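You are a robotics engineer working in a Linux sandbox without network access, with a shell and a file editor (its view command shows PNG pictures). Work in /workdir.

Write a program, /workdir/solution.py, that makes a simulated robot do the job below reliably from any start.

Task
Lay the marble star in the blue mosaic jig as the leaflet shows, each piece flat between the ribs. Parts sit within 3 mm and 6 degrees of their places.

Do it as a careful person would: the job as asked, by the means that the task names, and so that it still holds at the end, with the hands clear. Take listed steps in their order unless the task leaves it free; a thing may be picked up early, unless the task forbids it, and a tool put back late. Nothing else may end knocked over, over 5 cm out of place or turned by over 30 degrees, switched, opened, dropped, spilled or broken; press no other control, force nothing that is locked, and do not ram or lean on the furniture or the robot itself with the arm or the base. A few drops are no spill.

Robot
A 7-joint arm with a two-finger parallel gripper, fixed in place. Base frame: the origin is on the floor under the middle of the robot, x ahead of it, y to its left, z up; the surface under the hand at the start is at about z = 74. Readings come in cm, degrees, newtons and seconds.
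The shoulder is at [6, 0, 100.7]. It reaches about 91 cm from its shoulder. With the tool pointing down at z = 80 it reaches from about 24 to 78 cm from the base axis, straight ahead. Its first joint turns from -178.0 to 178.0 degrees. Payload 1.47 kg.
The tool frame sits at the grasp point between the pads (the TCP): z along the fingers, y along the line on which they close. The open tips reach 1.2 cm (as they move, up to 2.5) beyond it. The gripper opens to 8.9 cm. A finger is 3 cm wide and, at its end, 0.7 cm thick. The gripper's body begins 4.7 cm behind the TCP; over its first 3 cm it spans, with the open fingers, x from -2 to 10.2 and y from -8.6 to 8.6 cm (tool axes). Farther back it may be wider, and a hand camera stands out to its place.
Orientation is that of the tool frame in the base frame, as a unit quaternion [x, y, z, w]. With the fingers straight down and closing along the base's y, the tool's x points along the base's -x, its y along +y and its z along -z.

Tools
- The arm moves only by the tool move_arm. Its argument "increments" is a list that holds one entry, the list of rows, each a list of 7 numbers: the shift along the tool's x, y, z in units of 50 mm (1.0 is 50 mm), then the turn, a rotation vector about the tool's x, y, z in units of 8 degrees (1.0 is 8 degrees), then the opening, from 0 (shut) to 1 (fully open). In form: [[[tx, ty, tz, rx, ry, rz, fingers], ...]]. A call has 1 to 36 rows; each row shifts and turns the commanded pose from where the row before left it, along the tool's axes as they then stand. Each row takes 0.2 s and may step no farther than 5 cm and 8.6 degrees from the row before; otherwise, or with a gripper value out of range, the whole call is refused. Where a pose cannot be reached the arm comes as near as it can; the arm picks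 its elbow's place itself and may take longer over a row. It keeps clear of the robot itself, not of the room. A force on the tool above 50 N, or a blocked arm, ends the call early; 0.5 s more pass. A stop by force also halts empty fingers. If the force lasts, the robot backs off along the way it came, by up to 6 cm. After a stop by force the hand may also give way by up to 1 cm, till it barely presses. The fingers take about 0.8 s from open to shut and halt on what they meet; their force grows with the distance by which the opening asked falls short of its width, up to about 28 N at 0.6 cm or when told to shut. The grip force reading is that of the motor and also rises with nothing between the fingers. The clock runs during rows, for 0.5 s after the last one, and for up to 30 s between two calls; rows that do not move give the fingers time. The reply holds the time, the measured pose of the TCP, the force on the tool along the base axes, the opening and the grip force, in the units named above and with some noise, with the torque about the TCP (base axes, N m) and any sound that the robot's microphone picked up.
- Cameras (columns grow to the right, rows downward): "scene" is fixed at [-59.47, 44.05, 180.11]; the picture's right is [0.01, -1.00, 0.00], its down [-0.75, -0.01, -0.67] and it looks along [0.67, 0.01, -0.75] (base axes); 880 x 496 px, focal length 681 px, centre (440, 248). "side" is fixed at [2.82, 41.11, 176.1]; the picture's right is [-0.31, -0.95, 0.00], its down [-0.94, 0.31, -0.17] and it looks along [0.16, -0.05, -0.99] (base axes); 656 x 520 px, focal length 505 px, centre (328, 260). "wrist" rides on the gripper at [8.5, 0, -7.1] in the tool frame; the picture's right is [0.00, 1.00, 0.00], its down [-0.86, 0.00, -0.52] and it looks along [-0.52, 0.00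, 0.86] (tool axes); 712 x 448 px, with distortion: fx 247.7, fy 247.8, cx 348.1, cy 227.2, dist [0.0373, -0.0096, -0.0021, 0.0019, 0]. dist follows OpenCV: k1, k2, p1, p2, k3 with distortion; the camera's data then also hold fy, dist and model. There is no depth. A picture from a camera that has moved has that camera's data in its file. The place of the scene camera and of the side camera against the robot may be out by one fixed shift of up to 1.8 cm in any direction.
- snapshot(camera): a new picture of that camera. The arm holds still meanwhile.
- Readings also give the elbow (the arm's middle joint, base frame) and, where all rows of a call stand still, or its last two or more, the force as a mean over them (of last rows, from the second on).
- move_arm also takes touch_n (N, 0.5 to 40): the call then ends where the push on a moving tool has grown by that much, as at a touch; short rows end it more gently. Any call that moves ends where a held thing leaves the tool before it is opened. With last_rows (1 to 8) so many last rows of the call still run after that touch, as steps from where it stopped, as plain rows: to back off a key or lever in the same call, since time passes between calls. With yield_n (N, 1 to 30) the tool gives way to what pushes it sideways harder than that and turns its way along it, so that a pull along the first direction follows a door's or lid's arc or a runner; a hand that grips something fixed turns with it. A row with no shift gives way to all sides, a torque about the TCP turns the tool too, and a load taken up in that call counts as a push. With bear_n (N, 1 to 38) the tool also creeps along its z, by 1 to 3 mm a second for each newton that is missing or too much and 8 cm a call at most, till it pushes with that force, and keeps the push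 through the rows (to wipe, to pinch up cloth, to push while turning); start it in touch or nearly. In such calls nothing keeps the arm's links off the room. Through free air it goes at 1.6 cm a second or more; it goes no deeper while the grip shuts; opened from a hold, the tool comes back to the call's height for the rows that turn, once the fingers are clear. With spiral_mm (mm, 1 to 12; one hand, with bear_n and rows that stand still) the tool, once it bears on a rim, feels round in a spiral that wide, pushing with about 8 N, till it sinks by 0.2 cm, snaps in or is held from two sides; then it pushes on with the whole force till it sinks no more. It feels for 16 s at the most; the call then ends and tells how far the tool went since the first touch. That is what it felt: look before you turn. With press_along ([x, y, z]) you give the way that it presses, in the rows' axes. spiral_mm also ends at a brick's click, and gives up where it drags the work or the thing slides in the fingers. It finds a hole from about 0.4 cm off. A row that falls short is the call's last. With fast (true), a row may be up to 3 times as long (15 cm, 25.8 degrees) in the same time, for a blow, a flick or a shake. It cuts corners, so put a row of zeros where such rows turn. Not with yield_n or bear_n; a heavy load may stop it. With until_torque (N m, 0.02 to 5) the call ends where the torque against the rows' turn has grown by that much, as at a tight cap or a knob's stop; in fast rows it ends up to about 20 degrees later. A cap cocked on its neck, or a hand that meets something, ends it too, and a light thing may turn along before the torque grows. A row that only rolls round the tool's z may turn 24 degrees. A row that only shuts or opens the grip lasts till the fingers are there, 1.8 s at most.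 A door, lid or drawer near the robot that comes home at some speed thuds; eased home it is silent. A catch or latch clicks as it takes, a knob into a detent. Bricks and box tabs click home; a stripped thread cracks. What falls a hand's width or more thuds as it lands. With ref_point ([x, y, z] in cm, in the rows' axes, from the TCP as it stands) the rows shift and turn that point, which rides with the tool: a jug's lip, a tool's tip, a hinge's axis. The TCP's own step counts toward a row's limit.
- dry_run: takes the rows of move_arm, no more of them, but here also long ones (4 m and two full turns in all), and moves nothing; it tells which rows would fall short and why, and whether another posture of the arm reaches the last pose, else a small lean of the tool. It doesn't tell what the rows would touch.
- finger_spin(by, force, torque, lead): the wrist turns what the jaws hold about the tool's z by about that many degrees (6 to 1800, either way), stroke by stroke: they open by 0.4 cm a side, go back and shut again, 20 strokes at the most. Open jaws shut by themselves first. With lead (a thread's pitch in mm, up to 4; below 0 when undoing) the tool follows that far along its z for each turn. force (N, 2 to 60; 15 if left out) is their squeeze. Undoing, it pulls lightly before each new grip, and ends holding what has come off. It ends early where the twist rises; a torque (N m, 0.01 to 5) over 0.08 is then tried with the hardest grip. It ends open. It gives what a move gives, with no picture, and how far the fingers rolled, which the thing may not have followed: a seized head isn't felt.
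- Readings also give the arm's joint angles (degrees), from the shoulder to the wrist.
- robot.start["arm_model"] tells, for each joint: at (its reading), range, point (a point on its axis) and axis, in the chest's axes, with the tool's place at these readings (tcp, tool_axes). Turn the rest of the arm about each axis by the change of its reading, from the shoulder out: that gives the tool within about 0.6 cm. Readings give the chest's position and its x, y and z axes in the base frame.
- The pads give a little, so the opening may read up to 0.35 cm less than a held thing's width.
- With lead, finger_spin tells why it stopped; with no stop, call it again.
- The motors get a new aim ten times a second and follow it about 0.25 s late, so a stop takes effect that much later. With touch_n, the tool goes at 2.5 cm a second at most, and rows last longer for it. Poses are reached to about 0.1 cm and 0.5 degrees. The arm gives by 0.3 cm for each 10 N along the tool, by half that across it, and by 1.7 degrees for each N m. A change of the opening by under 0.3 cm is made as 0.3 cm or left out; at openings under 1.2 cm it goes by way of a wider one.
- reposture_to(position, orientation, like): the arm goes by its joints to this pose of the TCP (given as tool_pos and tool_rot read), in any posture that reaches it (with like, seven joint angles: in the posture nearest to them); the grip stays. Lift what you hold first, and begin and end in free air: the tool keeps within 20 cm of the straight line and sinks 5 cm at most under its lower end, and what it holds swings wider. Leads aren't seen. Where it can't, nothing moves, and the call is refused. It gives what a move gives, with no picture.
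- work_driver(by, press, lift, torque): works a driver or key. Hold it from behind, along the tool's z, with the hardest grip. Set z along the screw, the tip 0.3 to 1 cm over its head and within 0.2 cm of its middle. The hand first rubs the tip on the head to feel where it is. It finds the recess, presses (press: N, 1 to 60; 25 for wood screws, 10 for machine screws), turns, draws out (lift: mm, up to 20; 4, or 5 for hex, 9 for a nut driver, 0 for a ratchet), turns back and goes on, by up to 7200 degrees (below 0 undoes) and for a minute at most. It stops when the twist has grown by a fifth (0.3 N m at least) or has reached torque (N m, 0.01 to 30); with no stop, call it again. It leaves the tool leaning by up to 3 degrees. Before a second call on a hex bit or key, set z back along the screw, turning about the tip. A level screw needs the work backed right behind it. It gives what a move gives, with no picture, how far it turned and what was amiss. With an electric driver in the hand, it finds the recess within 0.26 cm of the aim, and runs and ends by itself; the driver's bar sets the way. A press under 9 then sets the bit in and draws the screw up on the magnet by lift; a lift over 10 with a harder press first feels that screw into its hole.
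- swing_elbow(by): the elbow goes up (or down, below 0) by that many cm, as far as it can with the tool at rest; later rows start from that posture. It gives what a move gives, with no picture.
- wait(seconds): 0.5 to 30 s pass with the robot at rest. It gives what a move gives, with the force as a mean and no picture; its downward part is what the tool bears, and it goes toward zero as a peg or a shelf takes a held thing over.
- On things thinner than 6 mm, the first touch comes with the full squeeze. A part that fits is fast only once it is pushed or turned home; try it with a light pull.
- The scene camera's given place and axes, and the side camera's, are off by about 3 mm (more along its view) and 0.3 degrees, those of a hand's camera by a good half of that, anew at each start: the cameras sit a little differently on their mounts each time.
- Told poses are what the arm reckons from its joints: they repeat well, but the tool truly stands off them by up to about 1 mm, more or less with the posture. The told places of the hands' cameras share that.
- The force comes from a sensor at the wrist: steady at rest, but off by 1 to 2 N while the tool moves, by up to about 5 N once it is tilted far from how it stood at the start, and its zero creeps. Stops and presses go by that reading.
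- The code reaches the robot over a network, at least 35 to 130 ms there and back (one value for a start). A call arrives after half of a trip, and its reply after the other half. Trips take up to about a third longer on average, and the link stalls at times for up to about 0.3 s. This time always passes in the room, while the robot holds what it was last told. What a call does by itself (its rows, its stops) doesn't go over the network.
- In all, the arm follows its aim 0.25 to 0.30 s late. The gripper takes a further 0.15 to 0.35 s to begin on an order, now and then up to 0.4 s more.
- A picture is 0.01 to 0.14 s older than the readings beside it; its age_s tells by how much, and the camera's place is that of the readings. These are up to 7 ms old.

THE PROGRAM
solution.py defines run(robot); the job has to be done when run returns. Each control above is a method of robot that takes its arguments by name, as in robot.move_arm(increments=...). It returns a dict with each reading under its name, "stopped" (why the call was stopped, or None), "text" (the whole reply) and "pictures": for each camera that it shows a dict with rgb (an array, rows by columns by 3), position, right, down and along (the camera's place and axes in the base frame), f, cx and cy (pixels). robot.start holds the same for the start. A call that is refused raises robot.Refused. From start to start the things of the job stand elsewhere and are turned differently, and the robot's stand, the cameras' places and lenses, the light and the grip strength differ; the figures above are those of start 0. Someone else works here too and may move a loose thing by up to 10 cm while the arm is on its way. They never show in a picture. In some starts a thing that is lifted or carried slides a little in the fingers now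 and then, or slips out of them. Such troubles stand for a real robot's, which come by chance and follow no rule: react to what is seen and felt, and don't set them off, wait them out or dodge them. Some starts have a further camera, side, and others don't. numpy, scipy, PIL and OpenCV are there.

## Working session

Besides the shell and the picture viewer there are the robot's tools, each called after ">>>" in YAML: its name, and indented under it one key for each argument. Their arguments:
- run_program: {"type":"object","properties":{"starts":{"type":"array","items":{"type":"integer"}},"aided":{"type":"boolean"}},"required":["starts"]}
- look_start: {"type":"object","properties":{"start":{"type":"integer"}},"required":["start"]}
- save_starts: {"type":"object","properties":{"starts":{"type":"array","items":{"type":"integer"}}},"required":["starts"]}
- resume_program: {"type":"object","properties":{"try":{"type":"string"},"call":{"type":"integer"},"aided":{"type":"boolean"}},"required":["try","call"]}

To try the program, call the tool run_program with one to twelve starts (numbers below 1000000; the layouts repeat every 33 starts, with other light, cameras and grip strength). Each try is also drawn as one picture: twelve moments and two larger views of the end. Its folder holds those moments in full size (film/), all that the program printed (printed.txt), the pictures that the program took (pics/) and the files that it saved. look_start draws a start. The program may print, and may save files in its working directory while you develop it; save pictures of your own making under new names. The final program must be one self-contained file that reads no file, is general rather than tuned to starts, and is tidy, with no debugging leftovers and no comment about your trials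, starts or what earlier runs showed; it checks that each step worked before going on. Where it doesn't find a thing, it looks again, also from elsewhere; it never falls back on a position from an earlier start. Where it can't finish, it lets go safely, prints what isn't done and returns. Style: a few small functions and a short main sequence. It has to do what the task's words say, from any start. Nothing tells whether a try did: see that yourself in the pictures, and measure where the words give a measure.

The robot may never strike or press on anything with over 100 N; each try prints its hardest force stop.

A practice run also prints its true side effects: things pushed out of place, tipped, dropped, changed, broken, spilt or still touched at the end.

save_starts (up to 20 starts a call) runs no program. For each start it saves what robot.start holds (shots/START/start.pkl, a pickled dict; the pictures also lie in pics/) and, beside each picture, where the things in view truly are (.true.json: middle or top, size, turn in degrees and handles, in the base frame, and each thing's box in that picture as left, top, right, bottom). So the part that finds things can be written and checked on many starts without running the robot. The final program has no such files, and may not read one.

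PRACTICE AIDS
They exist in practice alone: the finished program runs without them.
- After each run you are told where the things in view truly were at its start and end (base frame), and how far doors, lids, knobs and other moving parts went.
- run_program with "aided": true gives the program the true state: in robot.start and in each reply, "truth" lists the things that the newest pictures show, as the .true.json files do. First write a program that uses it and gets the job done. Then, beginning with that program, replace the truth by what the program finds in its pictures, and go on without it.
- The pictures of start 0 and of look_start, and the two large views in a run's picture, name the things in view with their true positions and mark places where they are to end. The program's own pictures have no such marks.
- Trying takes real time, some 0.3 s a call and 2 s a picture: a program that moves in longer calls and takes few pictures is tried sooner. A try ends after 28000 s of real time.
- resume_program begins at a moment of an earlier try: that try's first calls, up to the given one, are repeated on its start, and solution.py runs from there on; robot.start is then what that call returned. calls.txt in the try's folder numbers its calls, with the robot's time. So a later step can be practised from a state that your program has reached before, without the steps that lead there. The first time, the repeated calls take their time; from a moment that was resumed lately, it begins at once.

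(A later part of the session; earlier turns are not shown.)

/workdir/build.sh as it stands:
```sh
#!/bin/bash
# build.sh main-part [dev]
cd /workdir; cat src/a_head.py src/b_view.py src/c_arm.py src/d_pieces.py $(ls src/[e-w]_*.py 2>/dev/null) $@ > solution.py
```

```bash
cd /workdir && cat src/e_job.py
```

```text
# ---------------------------------------------------------------- the star

# Colour, distance and direction of a cell from the middle of the jig, and its yaw; each comes four times.
RINGS = (("green", 4.989, 22.5, 22.5), ("red", 4.989, 67.5, 67.5), ("white", 7.35, 0, 0), ("black", 9.218, 45, 0))
SEATED = TABLE + FLOOR + THICK   # top of a piece in its cell
DEEP, SHALLOW = 1.1, 0.85       # grip depths; a shallow grip keeps the fingers over the laid neighbours
HOVER = TABLE + 9.5              # TCP height for looks at a piece and for ways with an empty hand
SLIDES = (0, 0.25, 0.4, 0.55)    # how far a piece may have sunk in the fingers on its way
GRIP_REACH = reach(0) - 1.7      # pieces farther out are raked in first
MAX_TRIES, MAX_SURVEYS = 30, 9
RAISED_TOPS = TABLE + THICK + np.array([0, 0.6, 1.15, 1.8, 2.6])


class Stuck(Exception):
    """The job can't go on."""


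@dataclass(eq=False)
class Cell:
    colour: str
    pose: np.ndarray
    filled: bool = False
    disturbed: bool = False


@dataclass(eq=False)
class Grip:
    """A planned grip; once it is made, local is the piece's pose in the tool's frame."""
    piece: Piece
    pinch: Pinch
    stance: np.ndarray
    gap: float      # between each open finger and the piece
    depth: float    # of the finger tips under the piece's top
    cost: float
    local: np.ndarray = None

    @property
    def exact(self):
        return self.pinch.central and self.piece.on_table and self.depth > SHALLOW - 0.15


class Job:
    def __init__(self, robot):
        self.arm = Arm(robot)
        self.jig = None
        self.sag = 0.0           # how much higher the arm reads than the tool truly is
        self.sheets = []
        self.loose = []          # pieces seen outside their cells
        self.blocked = []        # tool poses at which the fingers met something
        self.overview = []       # the views of the last survey
        self.spare = []          # pieces that were taken from the table since then, as they lay
        self.surveys = 0
        self.tries = dict.fromkeys(SHAPES, 0)
        self.cells = [Cell(colour, None) for colour, *_ in RINGS for _ in range(4)]

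    def empty(self, colour):
        return [cell for cell in self.cells if cell.colour == colour and not cell.filled]

    def on_jig(self, points, margin=0.0):
        """Whether the points lie over the jig or over a lug in the middle of its side."""
        near, far = np.moveaxis(np.sort(np.abs(apply(np.linalg.inv(self.jig), points)[..., :2])) - margin, -1, 0)
        return far < RIM_OUT + LUG * (near < LUG / 2)

    def height(self, tips, width):
        """The TCP height that puts the finger tips at that true height."""
        return tips + tip_length(width) + self.sag

    # ------------------------------------------------------------ getting about

    def room(self, stances, width):
        """The least distance between the hand and the leaflets on the way through the stances."""
        balls = hand_balls(width)
        points = np.array([apply(self.arm.pose_at(s), balls[:, :3]) for s in self.arm.path(stances, 2.0)])
        return min([np.min(sheet_distance(sheet, points.reshape(-1, 3)).reshape(len(points), -1) - balls[:, 3])
                    for sheet in self.sheets], default=99)

    def drawn_back(self, stance):
        """The stance moved so far in front of the leaflets that the hand can turn freely."""
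        stance = np.array(stance, float)
        for sheet in self.sheets:
            away = unit(yaw_of(sheet))
            if sheet_distance(sheet, stance[None, :3])[0] < 25:
                stance[:3] -= away * max(0, (stance[:3] - sheet[:3, 3]) @ away + 13)
        return stance

    def travel(self, goal, width=None, **options):
        """Lifts the hand, then goes to the goal, round the leaflets where needed."""
        width = self.arm.width if width is None else width
        up = raised(self.arm.stance, max(0, min(goal[2], HOVER) - self.arm.stance[2]))
        routes = ([up, goal], [up, self.drawn_back(up), self.drawn_back(goal), goal])
        route = max(routes, key=lambda r: min(3, self.room(r, max(width, self.arm.width))))
        return self.arm.go(*route, width=width, **options)

    def look(self):
        view = self.arm.look()
        for sheet in self.sheets:
            view.hide(sheet_points(sheet))
        return view

    def look_from(self, stance):
        self.travel(stance, FULL_OPEN)
        return self.look()

    def by_jig(self, out, left, up, turn, lean=0):
        """A stance counted from the jig, as the shoulder sees it."""
        return np.r_[apply(frame(self.jig[:3, 3], self.arm.bearing(self.jig[:3, 3])), [out, left, up]), turn, lean]

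    def feel(self, pose):
        """Touches with shut fingers at the pose; gives how much higher the surface is than the pose."""
        stance = np.r_[pose[:2, 3], self.height(pose[2, 3], 0), self.nearest_turn(pose, 90), 0]
        self.travel(raised(stance, 2.5), 0, rest=2)
        self.arm.sink(raised(stance, -0.5), 1.0, rest=2)
        return self.arm.place[2] - stance[2]

    def nearest_turn(self, pose, period, heading=0.0):
        """The turn nearest to the present one that sets the tool's x along the heading, give or take periods."""
        turns = [self.arm.turn_to(pose[:3, 3], yaw_of(pose) + heading + k) for k in range(0, 360, period)]
        return min(turns, key=lambda turn: abs(turn - self.arm.stance[3]) + 999 * (abs(turn) > MAX_TURN))

    # ------------------------------------------------------------ looking round

    def find_jig(self):
        """Finds the jig roughly from afar, then exactly from close by, along with the hand camera's mount."""
        arm = self.arm
        for way in (None, 0, 45, -45, 90):
            if way is not None:
                arm.go([*(arm.shoulder + 42 * unit(way))[:2], TABLE + 34, 90, 0])
            score, self.jig = max((spot_jig(arm.look(camera), arm.shoulder[:2] + (25, 0), 65)
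                                   for camera in ("scene", "wrist")), key=lambda found: found[0])
            if score > 0.6 and self.measure_jig():
                return
        raise Stuck("the blue jig was not found")

    def measure_jig(self):
        sense = np.sign(self.arm.stance[3]) or 1
        score, jig = spot_jig(self.look_from(self.by_jig(0, 0, 20, 135 * sense)), self.jig[:2, 3], 20)
        if score < 0.6:
            return False
        self.jig = jig
        views = [self.look_from(self.by_jig(*(side * unit(turn * sense + 90))[:2], up, turn * sense))
                 for turn, side, up in ((135, 6, 13), (45, -6, 10), (-45, 6, 13), (-135, -6, 10))]
        self.jig, mount, found = fit_jig(views, jig)
        print("DEV jig", self.jig[:2, 3], round(yaw_of(self.jig), 2), mount, round(found, 2))
        if found < 0.35:
            return False
        self.arm.camera = nudged(self.arm.camera, mount)
        for cell, ((_, distance, way, yaw), quarter) in zip(self.cells, product(RINGS, (0, 90, 180, 270))):
            cell.pose = self.jig @ frame(yaw=quarter) @ frame(distance * unit(way) + [0, 0, FLOOR + THICK], yaw)
        return True

    def feel_floor(self):
        poses = [cell.pose @ frame([0, 0, -THICK]) for cell in self.empty("black")]
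        above = self.feel(min(poses, key=lambda pose: flat_distance(pose[:3, 3], self.arm.shoulder)))
        self.sag = above if abs(above) < 0.3 else 0.0
        print("DEV sag", round(above, 3))

    def lookouts(self):
        """Stances to look over the table from; later rounds come closer and from other sides."""
        if self.surveys % 3 == 0:
            return [self.by_jig(out, left, 28, 0, 20) for out, left in ((-12, -4), (3, 16), (3, -24))]
        stances = []
        for way in np.arange(0, 360, 60) + 30 * self.surveys:
            places = [self.by_jig(*(distance * unit(way))[:2], 20, turn)
                      for distance in (22, 16, 10, 0) for turn in ((90, 0, -90), (-90, 150, 90))[self.surveys % 2]]
            stances += [s for s in places if 25 < flat_distance(s, self.arm.shoulder) < GRIP_REACH - 5
                        and self.room([s], FULL_OPEN) > 4][:1]
        return stances

    def spot(self, views, colours, centre, half, anyhow):
        """The pieces in the views that aren't laid; anyhow takes in those that lie on other things."""
        found = spot_pieces(views, colours, centre[:2], half, *((RAISED_TOPS, ANYHOW) if anyhow else ()))
        laid = [cell.pose[:3, 3] for cell in self.cells if cell.filled]
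        return [p for p in found if not (p.on_table and self.on_jig(p.place, -1.2))
                and all(np.linalg.norm(p.place - place) > 1.2 for place in laid)
                and flat_distance(p.place, self.jig[:3, 3]) < 48 and flat_distance(p.place, self.arm.shoulder) < reach(60) + 1]

    def survey(self):
        """Looks over the table for the leaflets and for the pieces that are still to be laid."""
        self.arm.straighten()
        views = [self.look_from(stance) for stance in self.lookouts()]
        if not self.sheets:
            self.sheets = spot_leaflets(views, self.jig, self.arm.bearing(self.jig[:3, 3]))
            views = [view.without(map(sheet_points, self.sheets)) for view in views]
            print("DEV sheets", [np.r_[s[:2, 3], yaw_of(s)].round(1) for s in self.sheets])
        self.loose = self.spot(views, [colour for colour in SHAPES if self.empty(colour)], self.jig[:3, 3], 46, self.surveys > 0)
        self.overview, self.spare = views, []
        self.surveys += 1
        print("DEV survey", [(p.colour[0], *p.place.round(), round(p.score, 2)) for p in self.loose])

    def bare(self, points):
        """Whether these points of the table are free, by the last survey and by what was moved since."""
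        free = np.any([view.labels_at(points) == WOOD for view in self.overview], 0)
        for piece in self.spare:
            free |= piece.covers(points, 0.7)
        for piece in self.loose:
            free &= ~piece.covers(points, 0.2)
        return free & ~self.on_jig(points)

    def ground(self, points):
        """The height of the highest known thing under the points."""
        others = self.loose + [Piece(cell.colour, cell.pose) for cell in self.cells if cell.filled]
        tops = [p.place[2] for p in others if flat_distance(p.place, points[0]) < 14 and p.covers(points, 0.15).any()]
        return max(tops + [TABLE + (RIM + 0.1) * self.on_jig(points, 0.1).any()])

    # ------------------------------------------------------------ taking a piece

    def plan_grip(self, piece, pinch, view):
        """How the pinch can be made from straight above, or None; the cost weighs all that may spoil it."""
        middle = apply(piece.pose, pinch.middle - [0, 0, 0.6])
        axes = frame([*middle[:2], TABLE + THICK], yaw_of(piece.pose @ frame(yaw=pinch.heading)))
        turn, slant = self.arm.turn_to(middle, yaw_of(axes)), abs(piece.pose[:3, 2] @ axes[:3, 1])
        gap = 0.5 if piece.on_table else 0.65 + slant
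        across = pinch.width / 2 + np.linspace(0.25, gap + 0.85, 4)
        prints = apply(axes, lattice(np.linspace(-1.6, 1.6, 9), np.r_[across, -across], [0]))
        top = apply(piece.pose, pinch.touches)[:, 2].min()
        deep = SHALLOW if pinch.central and piece.on_table and self.crowded(piece.colour) else DEEP
        depth = min(deep, top - self.ground(prints) - 0.08)
        stance = np.r_[middle[:2], self.height(top - depth, pinch.width), turn, 0]
        if abs(turn) > MAX_TURN or depth < 0.22 or pinch.width + 2 * gap > FULL_OPEN:
            return None
        room = self.room([stance], pinch.width + 2 * gap)
        grip = Grip(piece, pinch, stance, gap, depth, max(0, 4 - room) / 4 + 3 * slant + abs(turn - self.arm.stance[3]) / 400)
        if grip.exact:
            grip.cost += self.best_cell(piece, pinch.heading, turn)[0] / 200 + 2 * (deep - depth)
        else:
            lever = flat_distance(pinch.touches.mean(0), piece.shape.middle)
            grip.cost += 3 + 0.3 * lever + 1.2 / depth + (pinch.width > 5.5) * 0.5
        grip.cost += sum(4 * (abs(pose[:3, 1] @ axes[:3, 1]) > 0.95) * np.exp(-flat_distance(pose[:3, 3], middle))
                         for pose in self.blocked)
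        if view:
            crowd = np.isin(view.labels_at(prints), list(LABELS.values())) & ~self.on_jig(prints)
            grip.cost += 8 * crowd.mean()
        return grip if room > 1 else None

    def best_grip(self, piece, view=None):
        if flat_distance(piece.place, self.arm.shoulder) > GRIP_REACH:
            return None
        view = view and view.without([apply(piece.pose, piece.shape.body)])
        grips = [self.plan_grip(piece, pinch, view) for pinch in piece.shape.pinches]
        return min(filter(None, grips), key=lambda grip: grip.cost, default=None)

    def best_cell(self, piece, heading, turn):
        """The empty cell that the held piece gets to with the least swing: (swing, cell, turn there)."""
        ways = []
        for cell in self.empty(piece.colour):
            for k in range(0, 360, piece.shape.period):
                there = self.arm.turn_to(cell.pose[:3, 3], yaw_of(cell.pose) + heading + k)
                ways.append((abs(there - turn) + 3 * max(0, abs(there) - 135) + 999 * (abs(there) > MAX_TURN), cell, there))
        return min(ways, key=lambda way: way[0])

    def viewpoint(self, piece):
        """A stance that has the piece in the middle of the hand's picture."""
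        grip = self.best_grip(piece)
        if grip or self.on_jig(piece.place):
            turn = grip.stance[3] if grip else np.clip(self.arm.stance[3], -150, 150)
            return np.r_[piece.place[:2], piece.place[2] + HOVER - TABLE - THICK, turn, 0]
        lean = next((lean for lean in range(20, 55, 5) if reach(lean) > flat_distance(piece.place, self.arm.shoulder)), 55)
        back = frame(yaw=self.arm.bearing(piece.place), pitch=-lean)[:3, 2]
        stances = [np.r_[piece.place + distance * back, 0, lean] for distance in (10, 14, 20, 28)]
        return max(stances, key=lambda stance: min(2, self.room([stance], FULL_OPEN)))

    def examine(self, piece):
        """Looks at a piece from close by; gives it as it now lies (or None) and the view."""
        for _ in range(3):
            stance = self.viewpoint(piece)
            view = self.look_from(stance)
            found = [p for p in self.spot([view], [piece.colour], piece.place, 11, False) if p.score > 0.6]
            if not piece.on_table or not any(flat_distance(p.place, piece.place) < 2.5 for p in found):
                views = [view, self.look_from(self.other_side(stance))]
                found = [p for p in self.spot(views, [piece.colour], piece.place, 11, True) if p.score > 0.45] or found
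            seen = min(found, key=lambda p: flat_distance(p.place, piece.place), default=None)
            print("DEV examine", piece.colour, piece.place, seen and (seen.place, round(yaw_of(seen.pose), 1), round(tilt_of(seen.pose)), round(seen.score, 2)))
            if seen is None or flat_distance(seen.place, piece.place) < 2.5:
                return seen, view
            piece = seen
        return None, view

    def other_side(self, stance):
        """A stance from which the camera sees the same spot from another side."""
        turns = [turn for turn in stance[3] + np.array([100, -100, 60, -60]) if abs(turn) < MAX_TURN]
        stances = [np.r_[stance[:2], stance[2] + up, turn, stance[4]] for up in (1, 8) for turn in turns]
        return max(stances, key=lambda s: min(2.5, self.room([s], FULL_OPEN)))

    def rake(self, piece):
        """Pulls a piece toward the robot with the tips of the half open fingers; gives it where it should now lie."""
        arm, shape = self.arm, piece.shape
        middle = apply(piece.pose, shape.middle)
        bearing, distance = arm.bearing(middle), flat_distance(middle, arm.shoulder)
        outline = apply(np.linalg.inv(frame(middle, bearing)) @ piece.pose, np.vstack([shape.border, shape.corners]))
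        behind = distance + outline[np.abs(outline[:, 1]) > 0.5, 0].max() + 0.7
        for lean in range(20, 61, 5):
            ahead, _, down = frame(pitch=-lean)[:3, :3] @ [-1.5, 0, -tip_length(2.0)]
            out = behind + 1.2 * np.tan(np.radians(lean)) - ahead
            if out < reach(lean) - 1:
                break
        start = np.r_[(arm.shoulder + min(out, reach(lean) - 0.3) * unit(bearing))[:2], TABLE + 0.6 + self.sag - down, 0, lean]
        shift = self.free_way(middle, start, np.clip(distance - GRIP_REACH + 4.5, 5, 10))
        print("DEV rake", start, shift, self.room([start], 2.0), self.room([start, start + shift], 2.0))
        arm.straighten()
        if self.room([start, start + shift], 2.0) < 0.3 or not self.travel(raised(start, 4), 2.0):
            return piece
        arm.sink(start, 0)
        if arm.place[2] < start[2] + 0.9:
            arm.go(raised(arm.stance + shift, 0.1), step=0.5, touch_n=8)
        moved = arm.stance - start
        arm.go(arm.stance - 0.04 * moved, raised(arm.stance, 5))
        return Piece(piece.colour, frame([*moved[:2], 0]) @ piece.pose, piece.score)

    def free_way(self, middle, start, length):
        """The shift of a raking stance toward the robot that has most bare table and room ahead of it."""
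        ways = []
        for way in self.arm.bearing(middle) + 180 + np.array([0, 15, -15, 30, -30]):
            lane = apply(frame([*middle[:2], TABLE], way), lattice(np.arange(3, length + 4), np.arange(-3, 4), [0]))
            shift = np.r_[length * unit(way), 0, 0]
            room = self.room([start + shift / 2, start + shift], 2.0)
            ways.append((min(2, room) + 4 * self.bare(lane).mean() - 0.03 * len(ways), shift))
        return max(ways, key=lambda way: way[0])[1]

    def take(self, grip):
        """Makes the grip; tells whether the piece is held, else leaves it."""
        arm, width = self.arm, grip.pinch.width
        self.travel(raised(grip.stance, 3.5), width + 2 * grip.gap)
        if not arm.sink(grip.stance, 0.4):
            arm.go(raised(arm.stance, 0.1))
        grip.depth -= arm.place[2] - grip.stance[2]
        if grip.depth > 0.18:
            arm.grip(width - (0.8 if grip.pinch.central else 1.3))
            print("DEV grip", arm.opening, arm.reading["gripper_force"], arm.reading["contact_force"], "depth", round(grip.depth, 2))
            if self.check_grip(grip):
                return True
        print("DEV take failed", round(grip.depth, 2))
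        self.blocked.append(arm.pose)
        arm.grip(width + 2 * grip.gap)
        arm.go(raised(arm.stance, 4))
        return False

    def check_grip(self, grip):
        """Sees how the piece sits in the shut fingers; tells whether it is held as planned."""
        tool, piece, heading = self.tool(), grip.piece, grip.pinch.heading
        grip.local = np.linalg.inv(tool) @ piece.pose
        if not self.holds() or not grip.exact:
            return self.holds()
        guess = tool @ frame(grip.local[:3, 3] * [1, 0, 1], roll=180) @ frame(yaw=-heading)
        pose, sides = fit_piece([self.look()], piece.shape, guess, HELD, heading)
        print("DEV check", (np.linalg.inv(tool) @ pose)[:3, 3], round(grip.local[0, 3], 2), sides)
        grip.local = np.linalg.inv(tool) @ pose
        return agreement(sides, 0.9) > 0.4 and abs(self.arm.opening - grip.pinch.width) < 0.35

    # ------------------------------------------------------------ laying it

    def crowded(self, colour):
        """Whether the cells of this colour have laid neighbours; the first ring has none."""
        return colour != RINGS[0][0] or any(cell.filled for cell in self.cells[4:])

    def tool(self):
        return frame([0, 0, -self.sag]) @ self.arm.pose

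    def holds(self):
        return self.arm.opening > self.arm.width + 0.35

    def sight(self, grip):
        """The held piece's pose from a new picture, or None where it doesn't sit as it should."""
        view, guess = self.look(), self.tool() @ grip.local
        fits = [(*fit_piece([view], grip.piece.shape, frame([0, 0, -slid]) @ guess, CARRIED, grip.pinch.heading), slid)
                for slid in SLIDES]
        pose, sides, _ = max(fits, key=lambda fit: agreement(fit[1], 0.9) - 0.1 * (fit[2] > 0)
                             - 2 * abs(fit[0][2, 3] + fit[2] - guess[2, 3]))
        print("DEV sight", (np.linalg.inv(self.arm.pose) @ pose)[:3, 3] - (np.linalg.inv(self.arm.pose) @ guess)[:3, 3], "tilt", round(tilt_of(pose), 1), sides)
        return pose if agreement(sides, 0.9) > 0.25 and tilt_of(pose) < 4 and pose[2, 3] < guess[2, 3] + 0.2 else None

    def carry(self, grip, place, turn):
        """Brings the held piece over a place, low but clear of all others; tells whether it is still held."""
        z = self.sag + grip.local[2, 3] + SEATED + THICK + (0.9 if grip.exact else 2.0)
        self.arm.go(np.r_[self.arm.stance[:2], z, self.arm.stance[3:]], step=1.5)
        return self.holds() and self.travel(np.r_[place[:2], z, turn, 0], step=3.0) and self.holds()

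    def lower(self, grip, cell):
        """Lines the held piece up with the cell and lowers it; tells whether it got down."""
        arm = self.arm
        for _ in range(3):
            pose, over = self.sight(grip), arm.stance
            if pose is None:
                return False
            swing = frame(yaw=wrap(yaw_of(cell.pose) - yaw_of(pose), grip.piece.shape.period))
            place = cell.pose[:3, 3] + apply(swing, arm.place - pose[:3, 3])
            if self.crowded(cell.colour):
                place[2] = max(place[2], self.height(SEATED, grip.pinch.width))
            stance = np.r_[place + [0, 0, 0.07], over[3], 0]
            stance[3] += wrap(yaw_of(swing @ arm.pose) - yaw_of(arm.pose_at(stance)))
            arm.go(np.r_[stance[:2], over[2], stance[3:]])
            arm.sink(stance, 0.4)
            print("DEV lower", arm.place - stance[:3], arm.reading["stopped"])
            if not self.holds():
                return False
            if arm.place[2] < stance[2] + 0.15:
                return True
            arm.go(over, step=1.0)
        return False

    def let_go(self):
        self.arm.go(width=self.arm.opening + 0.6, rest=3)
        self.arm.go(raised(self.arm.stance, 2.5), step=1.5)

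    def square_up(self, cell):
        """Pushes a piece off a rib: the fingers shut on what stands out over its neighbours, from each side in turn."""
        shape = SHAPES[cell.colour]
        for normal in shape.normals[:3 if shape is TRIANGLE else 2]:
            low, high = (shape.corners @ normal).min(), (shape.corners @ normal).max()
            side = cell.pose @ frame(normal * (low + high) / 2, np.degrees(np.arctan2(normal[1], normal[0])) + 90)
            stance = np.r_[side[:2, 3], self.height(SEATED + 0.05, high - low), self.nearest_turn(side, 180), 0]
            self.travel(raised(stance, 2.5), high - low + 1.6)
            if self.arm.sink(stance, 0.4):
                self.arm.grip(high - low - 0.8)
                self.arm.grip(high - low + 1.0)

    def settle(self, cell):
        """Feels whether the piece lies flat in the cell, and helps it off a rib."""
        for tries in range(3):
            above = self.feel(cell.pose @ frame(SHAPES[cell.colour].middle))
            print("DEV feel", cell.colour, round(above, 3))
            if not 0.1 < above < 0.8 or tries == 2:
                break
            self.square_up(cell)
        cell.filled, cell.disturbed = abs(above) <= 0.1, False
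        return cell.filled

    def free_spot(self):
        """The place on the table with most bare room round it, the nearer to the hand the better."""
        grid = level_grid(self.jig[:2, 3], 35, 0.5)
        points = np.c_[grid.reshape(-1, 2), np.full(len(grid) ** 2, TABLE)]
        room = 0.5 * cv2.distanceTransform(np.pad(np.uint8(self.bare(points).reshape(len(grid), -1)), 1), cv2.DIST_L2, 5)
        out = flat_distance(points.T, self.arm.shoulder)
        usable = (out > 28) & (out < GRIP_REACH - 4)
        for sheet in self.sheets:
            usable &= sheet_distance(sheet, points) > 9
        score = np.minimum(room[1:-1, 1:-1].ravel(), 6.5) - flat_distance(points.T, self.arm.place) / 40
        return points[np.argmax(score - 99 * ~usable)]

    def put_back(self, grip):
        """Sets a piece that isn't held exactly down on a free spot, to be taken anew."""
        spot, middle = self.free_spot(), apply(grip.local, grip.piece.shape.middle)
        stances = [np.r_[spot[:2], self.height(TABLE + 0.3, grip.pinch.width), turn, 0] for turn in (self.arm.stance[3], 150, -150)]
        stance = max(stances, key=lambda s: min(4, self.room([s], grip.pinch.width + 0.6)))
        stance[:2] -= apply(self.arm.pose_at(stance), middle)[:2] - stance[:2]
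        print("DEV putback", spot)
        if self.carry(grip, stance, stance[3]):
            self.arm.sink(stance, 2.0)
            self.let_go()

    def cell_under(self, piece):
        """The empty cell that the piece lies in or all but in, if any."""
        for cell in self.empty(piece.colour):
            off = np.linalg.inv(cell.pose) @ piece.pose
            if np.linalg.norm(off[:3, 3]) < 0.7 and abs(wrap(yaw_of(off), piece.shape.period)) < 10:
                return cell
        return None

    def bring(self, grip):
        """Takes the held piece to a cell, or else to a free spot; gives where to look for it if it isn't laid."""
        piece, back = grip.piece, np.zeros(3)
        _, cell, turn = self.best_cell(piece, grip.pinch.heading, self.arm.stance[3])
        if grip.exact and self.carry(grip, cell.pose[:3, 3], turn) and self.lower(grip, cell):
            self.let_go()
            return None if self.settle(cell) else Piece(piece.colour, cell.pose, 1.0)
        if self.holds():
            self.put_back(grip)
        else:
            back = (piece.place - self.arm.place) / max(1, flat_distance(piece.place, self.arm.place) / 5)
        pose = self.tool() @ grip.local
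        print("DEV stray", pose[:2, 3] + back[:2])
        return Piece(piece.colour, frame([*(pose[:2, 3] + back[:2]), RAISED_TOPS[1]], yaw_of(pose)), 1.0)

    def lay(self, sought):
        """One try at laying a piece; gives where to look for it next, if anywhere."""
        piece, view = self.examine(sought)
        if piece is None:
            if sought.score == 1.0:
                self.survey()
            return None
        self.loose = [p for p in self.loose if flat_distance(p.place, piece.place) > 3 or p.colour != piece.colour]
        for cell in self.cells:
            cell.disturbed |= cell.filled and not piece.on_table and flat_distance(cell.pose[:3, 3], piece.place) < 7
        if (cell := self.cell_under(piece)) and self.settle(cell):
            return None
        if cell:
            piece, view = self.examine(piece)
        grip = piece and self.best_grip(piece, view)
        print("DEV plan", grip and (grip.pinch.heading, grip.pinch.middle[:2], round(grip.depth, 2), round(grip.cost, 2), grip.exact))
        if not grip:
            return self.rake(piece) if piece and not self.on_jig(piece.place) else piece
        if not self.take(grip):
            return piece
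        if piece.on_table:
            self.spare.append(piece)
        return self.bring(grip)

    def lay_all(self, colour):
        """Fills the empty cells of one colour, looking round again where no piece of it is known."""
        while self.empty(colour):
            pieces = [p for p in self.loose if p.colour == colour]
            self.tries[colour] += 1
            if self.tries[colour] > MAX_TRIES or not pieces and self.surveys >= MAX_SURVEYS:
                raise Stuck(f"a {colour} {SHAPES[colour].name} could not be " + ("laid" if pieces else "found"))
            self.arm.straighten()
            if pieces:
                piece = max(pieces, key=lambda p: min(p.score, 0.6) + 0.05 * (not p.on_table)
                            - flat_distance(p.place, self.jig[:3, 3]) / 1000)
                self.loose.remove(piece)
                self.loose += filter(None, [self.lay(piece)])
            else:
                self.survey()

    def inspect(self):
        """Looks whether the laid pieces are still in their cells, and feels those that it isn't sure of."""
        first = np.clip(self.arm.stance[3], -90, 90)
        views = [self.look_from(self.by_jig(0, 0, 17, turn)) for turn in (first, first - np.copysign(120, first))]
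        for cell in self.cells:
            face = max(face_share(view, cell.colour, cell.pose) or 0 for view in views)
            if cell.filled and (face < 0.85 or cell.disturbed):
                print("DEV inspect", cell.colour, round(face, 2))
                self.settle(cell)

    def retire(self):
        """Sets down what the hand may still hold and takes the hand clear."""
        arm = self.arm
        if self.holds():
            arm.sink(np.r_[arm.stance[:2], self.height(TABLE + 0.4, arm.opening), arm.stance[3:]], 2.0)
            self.let_go()
        self.travel(np.r_[(arm.shoulder + 45 * unit(arm.bearing(arm.place)))[:2], TABLE + 30, arm.stance[3], 0], arm.width)
        arm.grip(FULL_OPEN)


def run(robot):
    job = Job(robot)
    try:
        job.find_jig()
        job.survey()
        job.feel_floor()
        while colours := [colour for colour in SHAPES if job.empty(colour)]:
            job.lay_all(colours[0])
            job.inspect()
    except (Stuck, robot.Refused) as trouble:
        print("Stopped:", trouble)
    job.retire()
    missing = [f"{len(job.empty(c))} {c} {SHAPES[c].name}(s)" for c in SHAPES if job.empty(c)]
    print("Not laid: " + ", ".join(missing) if missing else "The star is laid.")
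```

```bash
cd /workdir && cat src/z_dev.py rep.py ed.py tt.py dv.py
```

```text
import pickle as _pickle, time as _time, sys as _sys
np.set_printoptions(precision=2,suppress=True,linewidth=200,legacy='1.25') if int(np.__version__[0])>1 else np.set_printoptions(precision=2,suppress=True,linewidth=200)
class _Spy:
    def __init__(s, robot):
        s.r=robot; s.start=robot.start; s.Refused=robot.Refused; s.log=[]; s.last=robot.start; s.n=0
    def __getattr__(s, name):
        f=getattr(s.r,name)
        def call(**kw):
            r=f(**kw); s.n+=1
            fr=_sys._getframe(1); names=[]
            while fr and fr.f_code.co_name!='run':
                if fr.f_code.co_name not in('go','look','look_from','<listcomp>','<genexpr>','lay','lay_all'): names.append(fr.f_code.co_name)
                fr=fr.f_back
            tag='/'.join(names[::-1])
            if name=='snapshot':
                p=dict(r['pictures'][kw['camera']]); p['rgb']=cv2.imencode('.png',np.asarray(p['rgb']))[1]
                s.log.append(dict(n=s.n,tag=tag,camera=kw['camera'],picture=p,truth=r.get('truth'),reading={k:v for k,v in s.last.items() if k not in('pictures','truth','text','arm_model')}))
                if hasattr(s,'job'): s.log[-1]['job']=dict(jig=s.job.jig,camera=s.job.arm.camera,sag=s.job.sag,sheets=s.job.sheets,filled=[c.filled for c in s.job.cells])
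            elif 'tool_pos' in r:
                s.last=r
                s.calls.write(f"{s.n} {tag} {r['clock']} {r['tool_pos']} w{r['gripper_width']} g{r['gripper_force']} F{r['contact_force']} {np.round(r['joint angles']).astype(int)} {r['stopped'] or ''} {[l for l in r['text'].splitlines() if 'sound' in l or 'hear' in l or 'short' in l] or ''}\n"); s.calls.flush()
            return r
        return call
_run=run
_init=Job.__init__
def _init2(self,robot): _init(self,robot); robot.job=self
Job.__init__=_init2
def run(robot):
    global SPY
    SPY=_Spy(robot); SPY.calls=open('moves.txt','w'); t=_time.time()
    import builtins
    out=open('out.txt','w')
    globals()['print']=lambda *a,**k: (builtins.print(f'[{SPY.n}]',*a,**k,file=out),out.flush())
    try: _run(SPY)
    finally:
        _pickle.dump(SPY.log,open('log.pkl','wb')); SPY.calls.close(); print('real s',round(_time.time()-t),'cpu',round(_time.process_time()))
import re,sys,glob,numpy as np
for pat in sys.argv[1:]:
  for d in sorted(glob.glob(f'runs/{pat}*'),key=lambda d:(d[:8],len(d),d)):
    try: T=open(d+'/out.txt').read().splitlines()
    except OSError: continue
    print('==',d[5:]); last=None; rep=0
    for l in T:
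        l=l.replace('DEV ',''); k=l.split()[1] if len(l.split())>1 else ''; nums=[float(x) for x in re.findall(r'-?\d+\.?\d*(?:e-?\d+)?',l.split(']',1)[-1])]; show=True
        if k=='grip': show=nums[1]<12 or nums[-1]<0.7
        elif k=='check': show=abs(nums[0]-nums[3])>.2 or min(nums[4:])<.5
        elif k=='sight': show=abs(nums[0])>.06 or abs(nums[2])>.13 or nums[3]>1.5 or min(nums[4:])<.4
        elif k=='lower': show='None' not in l or max(map(abs,nums[:2]))>.09; l=l[:50]
        elif k=='feel': show=abs(nums[0])>.06
        elif k=='examine': show='None' in l or nums[-1]<.62 or np.hypot(nums[0]-nums[3],nums[1]-nums[4])>.6 or nums[5]>76
        elif k=='survey': l=l[:14]+' '.join(f"{a}{float(b):.0f},{float(c):.0f}:{e}" for a,b,c,_,e in re.findall(r"'(\w)', (\S+), (\S+), (\S+), (\S+)\)",l) if .35<float(e)<.65)+f" n>.65: {sum(float(e)>=.65 for e in re.findall(r', ([0-9.]+)[)]',l))}"
        elif k=='sheets' or k=='sag' and abs(nums[0])<.1: show=False
        elif k=='plan': show='True' not in l or nums[-1]>2.5
        elif k=='The': show=False
        elif k=='jig': show=nums[-1]<.6
        if show:
            l=re.sub(r'\s+',' ',l.replace('array',''))[:150]
            print(' ',l); rep+=1
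            if rep>int(__import__('os').environ.get('N',30)): print('  ...'); break
    M=open(d+'/moves.txt').read().splitlines()
    for l in [l for l in M if ('stopped' in l and not re.match(r'\d+ \S*(feel/sink)',l)) or 'short' in l or 'sound' in l][:8]: print('  M',re.sub(r'\[ *-?\d+( +-?\d+){6}\]','',l)[:170])
def sub(f,a,b,n=1):
    s=open(f).read(); assert s.count(a)>=1,(f,a); assert n==0 or s.count(a)==n,(f,a,s.count(a)); open(f,'w').write(s.replace(a,b))
def between(f,a,b,new):
    s=open(f).read(); i=s.index(a); j=s.index(b,i) if b else len(s); open(f,'w').write(s[:i]+new+s[j:])
A='src/a_head.py'; B='src/b_view.py'; C='src/c_arm.py'; D='src/d_pieces.py'; E='src/e_job.py'
from t_det2 import *
def view(e):
    j=e['job']; v=View(e['picture'],tool(e['reading'])@j['camera']); hide_hand(v,tool(e['reading']),e['reading']['gripper_width'])
    for s in j['sheets']: v.hide(sheet_points(s))
    return v
def nearest(e,col=None):
    T=tool(e['reading']); return min((t for t in e['truth'] if col is None or t['name'].startswith(col)),key=lambda t:np.linalg.norm(np.array(t['centre'])-T[:3,3]))
def crop(e,v,sh,P,S=4,half=(60,85),m=None,P2=None):
    c=v.project(P[:3,3]-[0,0,.5]).astype(int); o=np.maximum(c-half,0); im=img(e,(*o,*(o+2*np.array(half))),S)
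    for Q,cols in ((P,((0,255,255),(255,255,0))),(P2,((255,0,255),(255,0,255)))):
      if Q is None: continue
      for dz,col in zip((0,THICK),cols):
        for a,s in zip(sh.corners,sh.sides):
            for u in (v.project(apply(Q,a+np.linspace(0,1,10)[:,None]*s-[0,0,dz]))-o+.5)*S: cv2.circle(im,(int(u[0]),int(u[1])),1,col,-1)
    if m is not None:
        for r in m:
            u=(r[3:5]-o+.5)*S; cv2.circle(im,(int(u[0]),int(u[1])),3,(0,0,255) if r[7]>0 else (255,0,255),-1)
    return im
def crops(run,ns,S=3,cols=4,feet=True,**k):
    E={e['n']:e for e in load(run)}; ims=[]
    for n in ns:
        e=E[n]; v=view(e); t=nearest(e); P=tpose(t); print(n,t['name'],(np.linalg.inv(tool(e['reading']))@P)[:3,3],t['tilt'])
        ims.append(crop(e,v,tshape(t),P,S,m=match_piece(v,tshape(t),P,3,feet),**k))
    cv2.imwrite('v/a.png',grid(ims,cols))
import pickle,cv2,numpy as np,glob,importlib,sys,os
from grid import grid
np.set_printoptions(precision=2,suppress=True,linewidth=200)
def load(run):
    d=(glob.glob(f'/workdir/runs/{run}') or glob.glob(f'/workdir/runs/{run}*'))[0]
    L=pickle.load(open(d+'/log.pkl','rb'))
    for e in L: e['picture']['rgb']=cv2.imdecode(e['picture']['rgb'],1)
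    return L
def img(e,box=None,S=1):
    im=e['picture']['rgb'][:,:,::-1]
    if box: im=im[box[1]:box[3],box[0]:box[2]]
    im=cv2.resize(im,None,fx=S,fy=S,interpolation=cv2.INTER_CUBIC) if S!=1 else im.copy()
    cv2.putText(im,f"{e['n']} {e['tag'] or ''}",(3,14),0,0.45,(0,255,255),1)
    return im
def show(run,ns,cols=3,box=None,S=1,out='v/a.png'):
    L={e['n']:e for e in load(run)}
    cv2.imwrite(out,grid([img(L[n],box,S) for n in ns],cols))
```

```bash
cd /workdir && ./build.sh src/z_dev.py && python -c "import solution" && wc -l solution.py
```

```text
1295 solution.py
```

>>> run_program:
  starts: [2,6,7,8]
  aided: true

```text
start 2: the program ran to its end; ended at 572 s after 322 calls; force stops 0; side effects: none; picture: runs/012_start2/film.png
truly, at the start (base frame, cm): green marble diamond middle [11.3, 44.8, 74.9], turned -64.0 degrees; red marble diamond middle [23.0, 50.8, 74.9], turned 76.0 degrees; green marble diamond middle [47.0, 32.1, 74.9], turned 41.0 degrees; red marble diamond middle [35.4, 66.1, 74.9], turned 43.0 degrees; green marble diamond middle [59.3, 41.9, 74.9], turned 103.0 degrees; red marble diamond middle [39.5, 28.0, 74.9], turned 133.0 degrees; green marble diamond middle [29.3, 28.3, 74.9], turned -65.0 degrees; red marble diamond middle [22.2, 39.2, 74.9], turned 134.0 degrees; white marble triangle middle [12.1, 58.2, 74.9], turned -63.0 degrees; white marble triangle middle [45.4, 16.4, 74.9], turned 153.0 degrees; white marble triangle middle [30.6, 72.2, 74.9], turned -39.0 degrees; white marble triangle middle [52.9, 37.7, 74.9], turned 49.0 degrees; black marble square middle [5.5, 52.3, 74.9], turned 38.0 degrees; black marble square middle [52.7, 23.7, 74.9], turned -93.0 degrees; black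 marble square middle [21.0, 60.9, 74.9], turned -122.0 degrees; black marble square middle [66.0, 35.6, 74.9], turned -34.0 degrees
truly, at the end (base frame, cm): green marble diamond middle [37.6, 41.3, 75.7], turned -112.0 degrees; red marble diamond middle [37.6, 50.4, 75.7], turned 113.0 degrees; green marble diamond middle [41.5, 50.5, 75.7], turned 67.0 degrees; red marble diamond middle [44.2, 47.8, 75.7], turned 22.0 degrees; green marble diamond middle [35.0, 47.7, 75.7], turned 157.0 degrees; red marble diamond middle [41.5, 41.4, 75.7], turned 113.0 degrees; green marble diamond middle [44.1, 43.9, 75.7], turned -23.0 degrees; red marble diamond middle [35.0, 43.9, 75.7], turned -157.0 degrees; white marble triangle middle [34.4, 51.1, 75.7], turned 135.0 degrees; white marble triangle middle [34.3, 40.6, 75.7], turned -135.0 degrees; white marble triangle middle [44.7, 40.7, 75.7], turned -44.0 degrees; white marble triangle middle [44.8, 51.1, 75.7], turned 45.0 degrees; black marble square middle [39.5, 36.6, 75.7], turned -45.0 degrees; black marble square middle [39.6, 55.0, 75.7], turned -45.0 degrees; black marble square middle [30.4, 45.9, 75.7], turned -135.0 degrees; black marble square middle [48.8, 45.9, 75.7], turned -45.0 degrees

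start 6: the program ran to its end; ended at 621 s after 341 calls; force stops 0; side effects: none; picture: runs/012_start6/film.png
truly, at the start (base frame, cm): green marble diamond middle [14.3, 45.5, 74.9], turned 33.0 degrees; red marble diamond middle [21.9, 58.3, 74.9], turned 52.0 degrees; green marble diamond middle [44.6, 37.5, 74.9], turned -37.0 degrees; red marble diamond middle [37.6, 68.3, 74.9], turned 138.0 degrees; green marble diamond middle [51.6, 53.5, 74.9], turned 119.0 degrees; red marble diamond middle [37.7, 28.8, 74.9], turned 46.0 degrees; green marble diamond middle [28.6, 31.5, 74.9], turned -160.0 degrees; red marble diamond middle [1.3, 49.7, 74.9], turned -64.0 degrees; white marble triangle middle [16.6, 63.6, 74.9], turned -10.0 degrees; white marble triangle middle [38.6, 14.9, 74.9], turned 115.0 degrees; white marble triangle middle [29.8, 68.0, 74.9], turned -136.0 degrees; white marble triangle middle [50.3, 29.0, 74.9], turned -40.0 degrees; black marble square middle [3.7, 59.0, 74.9], turned -116.0 degrees; black marble square middle [42.5, 23.1, 74.9], turned -60.0 degrees; black marble square middle [29.8, 77.9, 74.9], turned 151.0 degrees; black marble square middle [57.7, 42.2, 74.9], turned 159.0 degrees
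truly, at the end (base frame, cm): green marble diamond middle [34.0, 44.8, 75.7], turned 67.0 degrees; red marble diamond middle [40.7, 51.3, 75.7], turned 22.0 degrees; green marble diamond middle [40.6, 47.5, 75.7], turned -23.0 degrees; red marble diamond middle [31.6, 47.6, 75.7], turned -157.0 degrees; green marble diamond middle [31.4, 51.4, 75.7], turned 158.0 degrees; red marble diamond middle [34.2, 54.0, 75.7], turned 112.0 degrees; green marble diamond middle [37.9, 54.0, 75.7], turned -112.0 degrees; red marble diamond middle [38.0, 44.8, 75.7], turned -68.0 degrees; white marble triangle middle [41.2, 44.2, 75.7], turned -44.0 degrees; white marble triangle middle [30.7, 54.6, 75.7], turned 136.0 degrees; white marble triangle middle [30.8, 44.2, 75.7], turned -134.0 degrees; white marble triangle middle [41.2, 54.7, 75.7], turned 45.0 degrees; black marble square middle [36.1, 58.6, 75.7], turned -135.0 degrees; black marble square middle [35.9, 40.2, 75.7], turned -45.0 degrees; black marble square middle [26.8, 49.4, 75.7], turned -135.0 degrees; black marble square middle [45.2, 49.4, 75.7], turned 136.0 degrees

start 7: the program ran to its end; ended at 594 s after 333 calls; force stops 0; side effects: none; picture: runs/012_start7/film.png
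truly, at the start (base frame, cm): green marble diamond middle [37.4, 29.3, 74.9], turned -4.0 degrees; red marble diamond middle [50.1, 29.1, 74.9], turned 1.0 degrees; green marble diamond middle [57.7, 0.7, 74.9], turned 140.0 degrees; red marble diamond middle [64.7, 28.9, 74.9], turned -24.0 degrees; green marble diamond middle [68.8, 0.5, 74.9], turned 96.0 degrees; red marble diamond middle [38.6, -1.7, 74.9], turned -10.0 degrees; green marble diamond middle [37.2, 9.1, 74.9], turned -56.0 degrees; red marble diamond middle [38.9, 21.0, 74.9], turned 10.0 degrees; white marble triangle middle [50.5, 36.3, 74.9], turned -119.0 degrees; white marble triangle middle [38.7, -11.5, 74.9], turned 112.0 degrees; white marble triangle middle [65.3, 37.9, 74.9], turned -1.0 degrees; white marble triangle middle [48.2, 2.9, 74.9], turned -89.0 degrees; black marble square middle [34.4, 37.9, 74.9], turned 5.0 degrees; black marble square middle [53.8, -9.7, 74.9], turned -56.0 degrees; black marble square middle [47.8, 44.1, 74.9], turned 0.0 degrees; black marble square middle [79.1, -11.1, 74.9], turned -171.0 degrees
truly, at the end (base frame, cm): green marble diamond middle [60.0, 16.4, 75.7], turned 23.0 degrees; red marble diamond middle [60.1, 12.5, 75.7], turned -22.0 degrees; green marble diamond middle [57.3, 9.9, 75.7], turned 113.0 degrees; red marble diamond middle [50.7, 16.5, 75.7], turned -22.0 degrees; green marble diamond middle [50.7, 12.5, 75.7], turned 23.0 degrees; red marble diamond middle [53.5, 10.0, 75.7], turned 67.0 degrees; green marble diamond middle [53.5, 19.1, 75.7], turned -68.0 degrees; red marble diamond middle [57.4, 19.1, 75.7], turned 67.0 degrees; white marble triangle middle [48.0, 14.5, 75.7], turned 180.0 degrees; white marble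 triangle middle [55.4, 21.9, 75.7], turned 89.0 degrees; white marble triangle middle [62.8, 14.5, 75.7], turned 0.0 degrees; white marble triangle middle [55.4, 7.2, 75.7], turned -90.0 degrees; black marble square middle [61.9, 8.0, 75.7], turned -90.0 degrees; black marble square middle [48.9, 21.0, 75.7], turned -1.0 degrees; black marble square middle [62.0, 21.1, 75.7], turned 0.0 degrees; black marble square middle [48.9, 8.1, 75.7], turned 180.0 degrees

start 8: the program ran to its end; ended at 514 s after 293 calls; force stops 0; side effects: none; picture: runs/012_start8/film.png
truly, at the start (base frame, cm): green marble diamond middle [11.1, 39.2, 74.9], turned 63.0 degrees; red marble diamond middle [23.2, 50.3, 74.9], turned 56.0 degrees; green marble diamond middle [42.3, 23.2, 74.9], turned 17.0 degrees; red marble diamond middle [43.8, 56.6, 74.9], turned 164.0 degrees; green marble diamond middle [59.1, 28.8, 74.9], turned -135.0 degrees; red marble diamond middle [33.4, 14.5, 74.9], turned -98.0 degrees; green marble diamond middle [30.8, 26.4, 74.9], turned -50.0 degrees; red marble diamond middle [19.4, 31.9, 74.9], turned -75.0 degrees; white marble triangle middle [11.2, 58.0, 74.9], turned -56.0 degrees; white marble triangle middle [41.7, 10.1, 74.9], turned -87.0 degrees; white marble triangle middle [30.7, 64.2, 74.9], turned 140.0 degrees; white marble triangle middle [71.1, 39.3, 74.9], turned 25.0 degrees; black marble square middle [6.7, 46.9, 74.9], turned -99.0 degrees; black marble square middle [24.4, 22.8, 74.9], turned -118.0 degrees; black marble square middle [20.4, 57.4, 74.9], turned 140.0 degrees; black marble square middle [57.0, 37.4, 74.9], turned -126.0 degrees
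truly, at the end (base frame, cm): green marble diamond middle [34.1, 37.7, 75.7], turned 67.0 degrees; red marble diamond middle [40.6, 44.3, 75.7], turned 23.0 degrees; green marble diamond middle [37.9, 46.9, 75.7], turned 68.0 degrees; red marble diamond middle [31.3, 40.5, 75.7], turned -157.0 degrees; green marble diamond middle [40.6, 40.5, 75.7], turned 157.0 degrees; red marble diamond middle [37.9, 37.7, 75.7], turned -68.0 degrees; green marble diamond middle [31.4, 44.3, 75.7], turned -22.0 degrees; red marble diamond middle [34.0, 46.9, 75.7], turned -68.0 degrees; white marble triangle middle [41.3, 37.2, 75.7], turned -45.0 degrees; white marble triangle middle [30.7, 37.1, 75.7], turned -134.0 degrees; white marble triangle middle [30.8, 47.6, 75.7], turned 135.0 degrees; white marble triangle middle [41.2, 47.5, 75.7], turned 45.0 degrees; black marble square middle [36.0, 51.6, 75.7], turned -134.0 degrees; black marble square middle [36.0, 33.2, 75.7], turned -136.0 degrees; black marble square middle [26.7, 42.3, 75.7], turned 135.0 degrees; black marble square middle [45.3, 42.3, 75.7], turned -135.0 degrees
```

```bash
cd /workdir && N=26 python rep.py 012; ls runs/012_start2
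```

```text
== 012_start2
  [19] survey [(g52,10:0.42 b61,20:0.36 r69,27:0.36 n>.65: 16
  [43] stray [59.31 41.89]
  [54] sight [-0.01 0. 0.25] tilt 0.1 [0.99 0.92 nan 0.65]
  [69] sight [0. 0.01 0.51] tilt 0.1 [0.82 0.97 0.95 0.83]
  [141] plan None
  [141] rake [37.81 71.45 77.42 0. 20. ] [-2.5 -5.61 0. 0. 0. ] 3.2815126770049843 3.2815126770049843
  [149] examine red [32.96 60.55 75.8 ] (([34.83, 62.88, 75.8 ]), 12.1, 0, 0.71)
  [156] stray [34.78 62.86]
  [184] stray [52.85 37.66]
  [188] examine white [52.85 37.66 76.4 ] (([51.72, 36.37, 75.8 ]), 49.5, 0, 0.92)
  [203] plan None
  [203] rake [32.39 75.86 77.46 0. 25. ] [-3.2 -9.19 0. 0. 0. ] 3.4903696115267535 3.4903696115267535
  [209] examine white [27.35 62.95 75.8 ] (([28.67, 64.75, 75.8 ]), -63.7, 0, 0.87)
  [239] plan (-90.0, ([0., 0.]), 0.85, 2.81, True)
  [322] real s 438 cpu 24
  M 43 bring/carry 80.0 [59.27, 41.94, 80.62] w2.52 g0.1 F[0.0, -0.1, 0.1]  stopped in row 4: the held thing left the tool; the commanded pose is now the measured one 
  M 156 bring/carry 276.4 [34.73, 62.85, 80.92] w2.6 g0.1 F[0.0, -0.2, -0.2]  stopped in row 4: the held thing left the tool; the commanded pose is now the measured one 
  M 184 bring/carry 323.7 [52.89, 37.64, 81.04] w2.25 g0.1 F[0.0, 0.1, -0.2]  stopped in row 4: the held thing left the tool; the commanded pose is now the measured one 
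== 012_start6
  [19] survey [(g49,14:0.54 n>.65: 16
  [104] plan None
  [104] rake [39.19 71.44 77.52 0. 20. ] [-7.4 -5.19 0. 0. 0. ] 0.5465834326439825 0.5465834326439825
  [110] examine red [30.24 63.13 75.8 ] (([32. , 63.39, 75.8 ]), -0.0, 0, 0.73)
  [117] sight [ 0.06 -0.02 0.26] tilt 0.2 [ nan 0.79 0.95 0.93]
  [123] feel red 0.26
  [135] plan (22.5, ([0., 0.]), 0.85, 2.79, True)
  [141] stray [37.05 33.13]
  [145] examine red [37.05 33.13 76.4 ] (([37.22, 32.46, 75.8 ]), 60.3, 0, 0.7)
  [160] plan (-22.5, ([0., 0.]), 0.85, 2.97, True)
  [181] examine white [29.76 68.24 75.8 ] (([26.94, 66.8 , 75.8 ]), -147.1, 0, 0.83)
  [187] check [ 0.03 -0. 1.64] 0.03 [0.49 nan 0.99]
  [278] plan None
  [278] rake [31.12 82.01 77.42 0. 50. ] [-7.32 -6.81 0. 0. 0. ] 3.591060122775433 3.591060122775433
  [286] examine black [22.59 71.24 75.8 ] (([27.41, 72.48, 75.8 ]), 13.0, 0, 0.75)
  [290] plan None
  [290] rake [28.81 77.25 77.56 0. 25. ] [-6.75 -6.41 0. 0. 0. ] 5.900497244455346 5.900497244455346
  [299] examine black [20.65 66.08 75.8 ] (([26.47, 68.18, 75.8 ]), 22.6, 0, 0.75)
  [301] plan None
  [301] rake [27.86 72.87 77.52 0. 20. ] [-1.44 -4.79 0. 0. 0. ] 6.968396962364361 6.968396962364361
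  [307] examine black [25.03 63.45 75.8 ] (([25.33, 64.94, 75.8 ]), 23.7, 0, 0.95)
  [341] real s 466 cpu 25
  M 106 rake/sink 195.1 [39.1, 71.47, 77.82] w1.96 g0.2 F[0.3, 0.5, -0.1]  stopped in row 9: the force on the tool changed by as much as was asked; the commanded pose now lie
  M 141 bring/carry/travel 263.1 [36.38, 38.06, 81.1] w2.57 g0.1 F[-0.6, 0.3, -0.3]  stopped in row 5: the held thing left the tool; the commanded pose is now the measured on
== 012_start7
  [19] survey [(r39,-2:0.59 g39,-20:0.52 b49,-19:0.36 n>.65: 15
  [94] grip 2.61 0.1 [-0.1, -0.3, 0.1] depth 0.84
  [94] take failed 0.84
  [100] examine red [50.12 29.04 75.8 ] (([45.57, 33.54, 75.8 ]), 2.6, 0, 0.85)
  [166] plan (112.5, ([ 1.2 , -2.21]), 1.1, 4.35, False)
  [169] putback [45.88 -2.01 74. ]
  [171] stray [45.92 -1.46]
  [175] examine white [45.92 -1.46 76.4 ] (([48.14, 1.82, 75.8 ]), -78.2, 0, 0.93)
  [177] plan (-112.5, ([1. , 1.75]), 1.1, 4.22, False)
  [180] putback [48.38 -2.01 74. ]
  [185] stray [48.29 -1.46]
  [189] examine white [48.29 -1.46 76.4 ] (([47.29, -1.18, 75.8 ]), -82.7, 0, 0.9)
  [281] feel black 0.23
  [308] plan None
  [308] rake [ 83.89 -11.82 77.48 0. 20. ] [-7.58 1.15 0. 0. 0. ] 3.818900737900849 3.3245424702282023
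  [314] examine black [ 71.96 -10. 75.8 ] (([ 73.09, -10.02, 75.8 ]), 81.5, 0, 0.8)
  [333] real s 451 cpu 24
  M 170 bring/put_back/carry 304.1 [45.89, 1.58, 81.71] w1.91 g0.1 F[0.0, -0.1, 0.1]  stopped in row 5: the held thing left the tool; the commanded pose is now the measured o
  M 183 bring/put_back/sink 329.5 [50.19, -2.25, 77.19] w1.83 g14.6 F[0.0, -0.5, 0.2]  stopped in row 25: the force on the tool changed by as much as was asked; the commanded
  M 311 rake 559.5 [76.72, -10.72, 77.61] w1.97 g0.2 F[-0.3, -0.5, 0.3]  stopped in row 17: the force on the tool changed by as much as was asked; the commanded pose now lies
== 012_start8
  [19] survey [(g49,7:0.56 b58,16:0.43 b55,14:0.36 n>.65: 16
  [190] check [-0.42 0.04 1.63] -0.02 [0.9 nan 0.99]
  [202] plan None
  [202] rake [74.07 41.04 77.47 0. 25. ] [-6.94 -7.2 0. 0. 0. ] 3.2233580602874508 3.2233580602874508
  [209] examine white [64.07 32.05 75.8 ] (([64.22, 34.39, 75.8 ]), 27.7, 0, 0.74)
  [293] real s 408 cpu 18
calls.txt
film
film.png
log.pkl
moves.txt
out.txt
pics
printed.txt
solution.py
```

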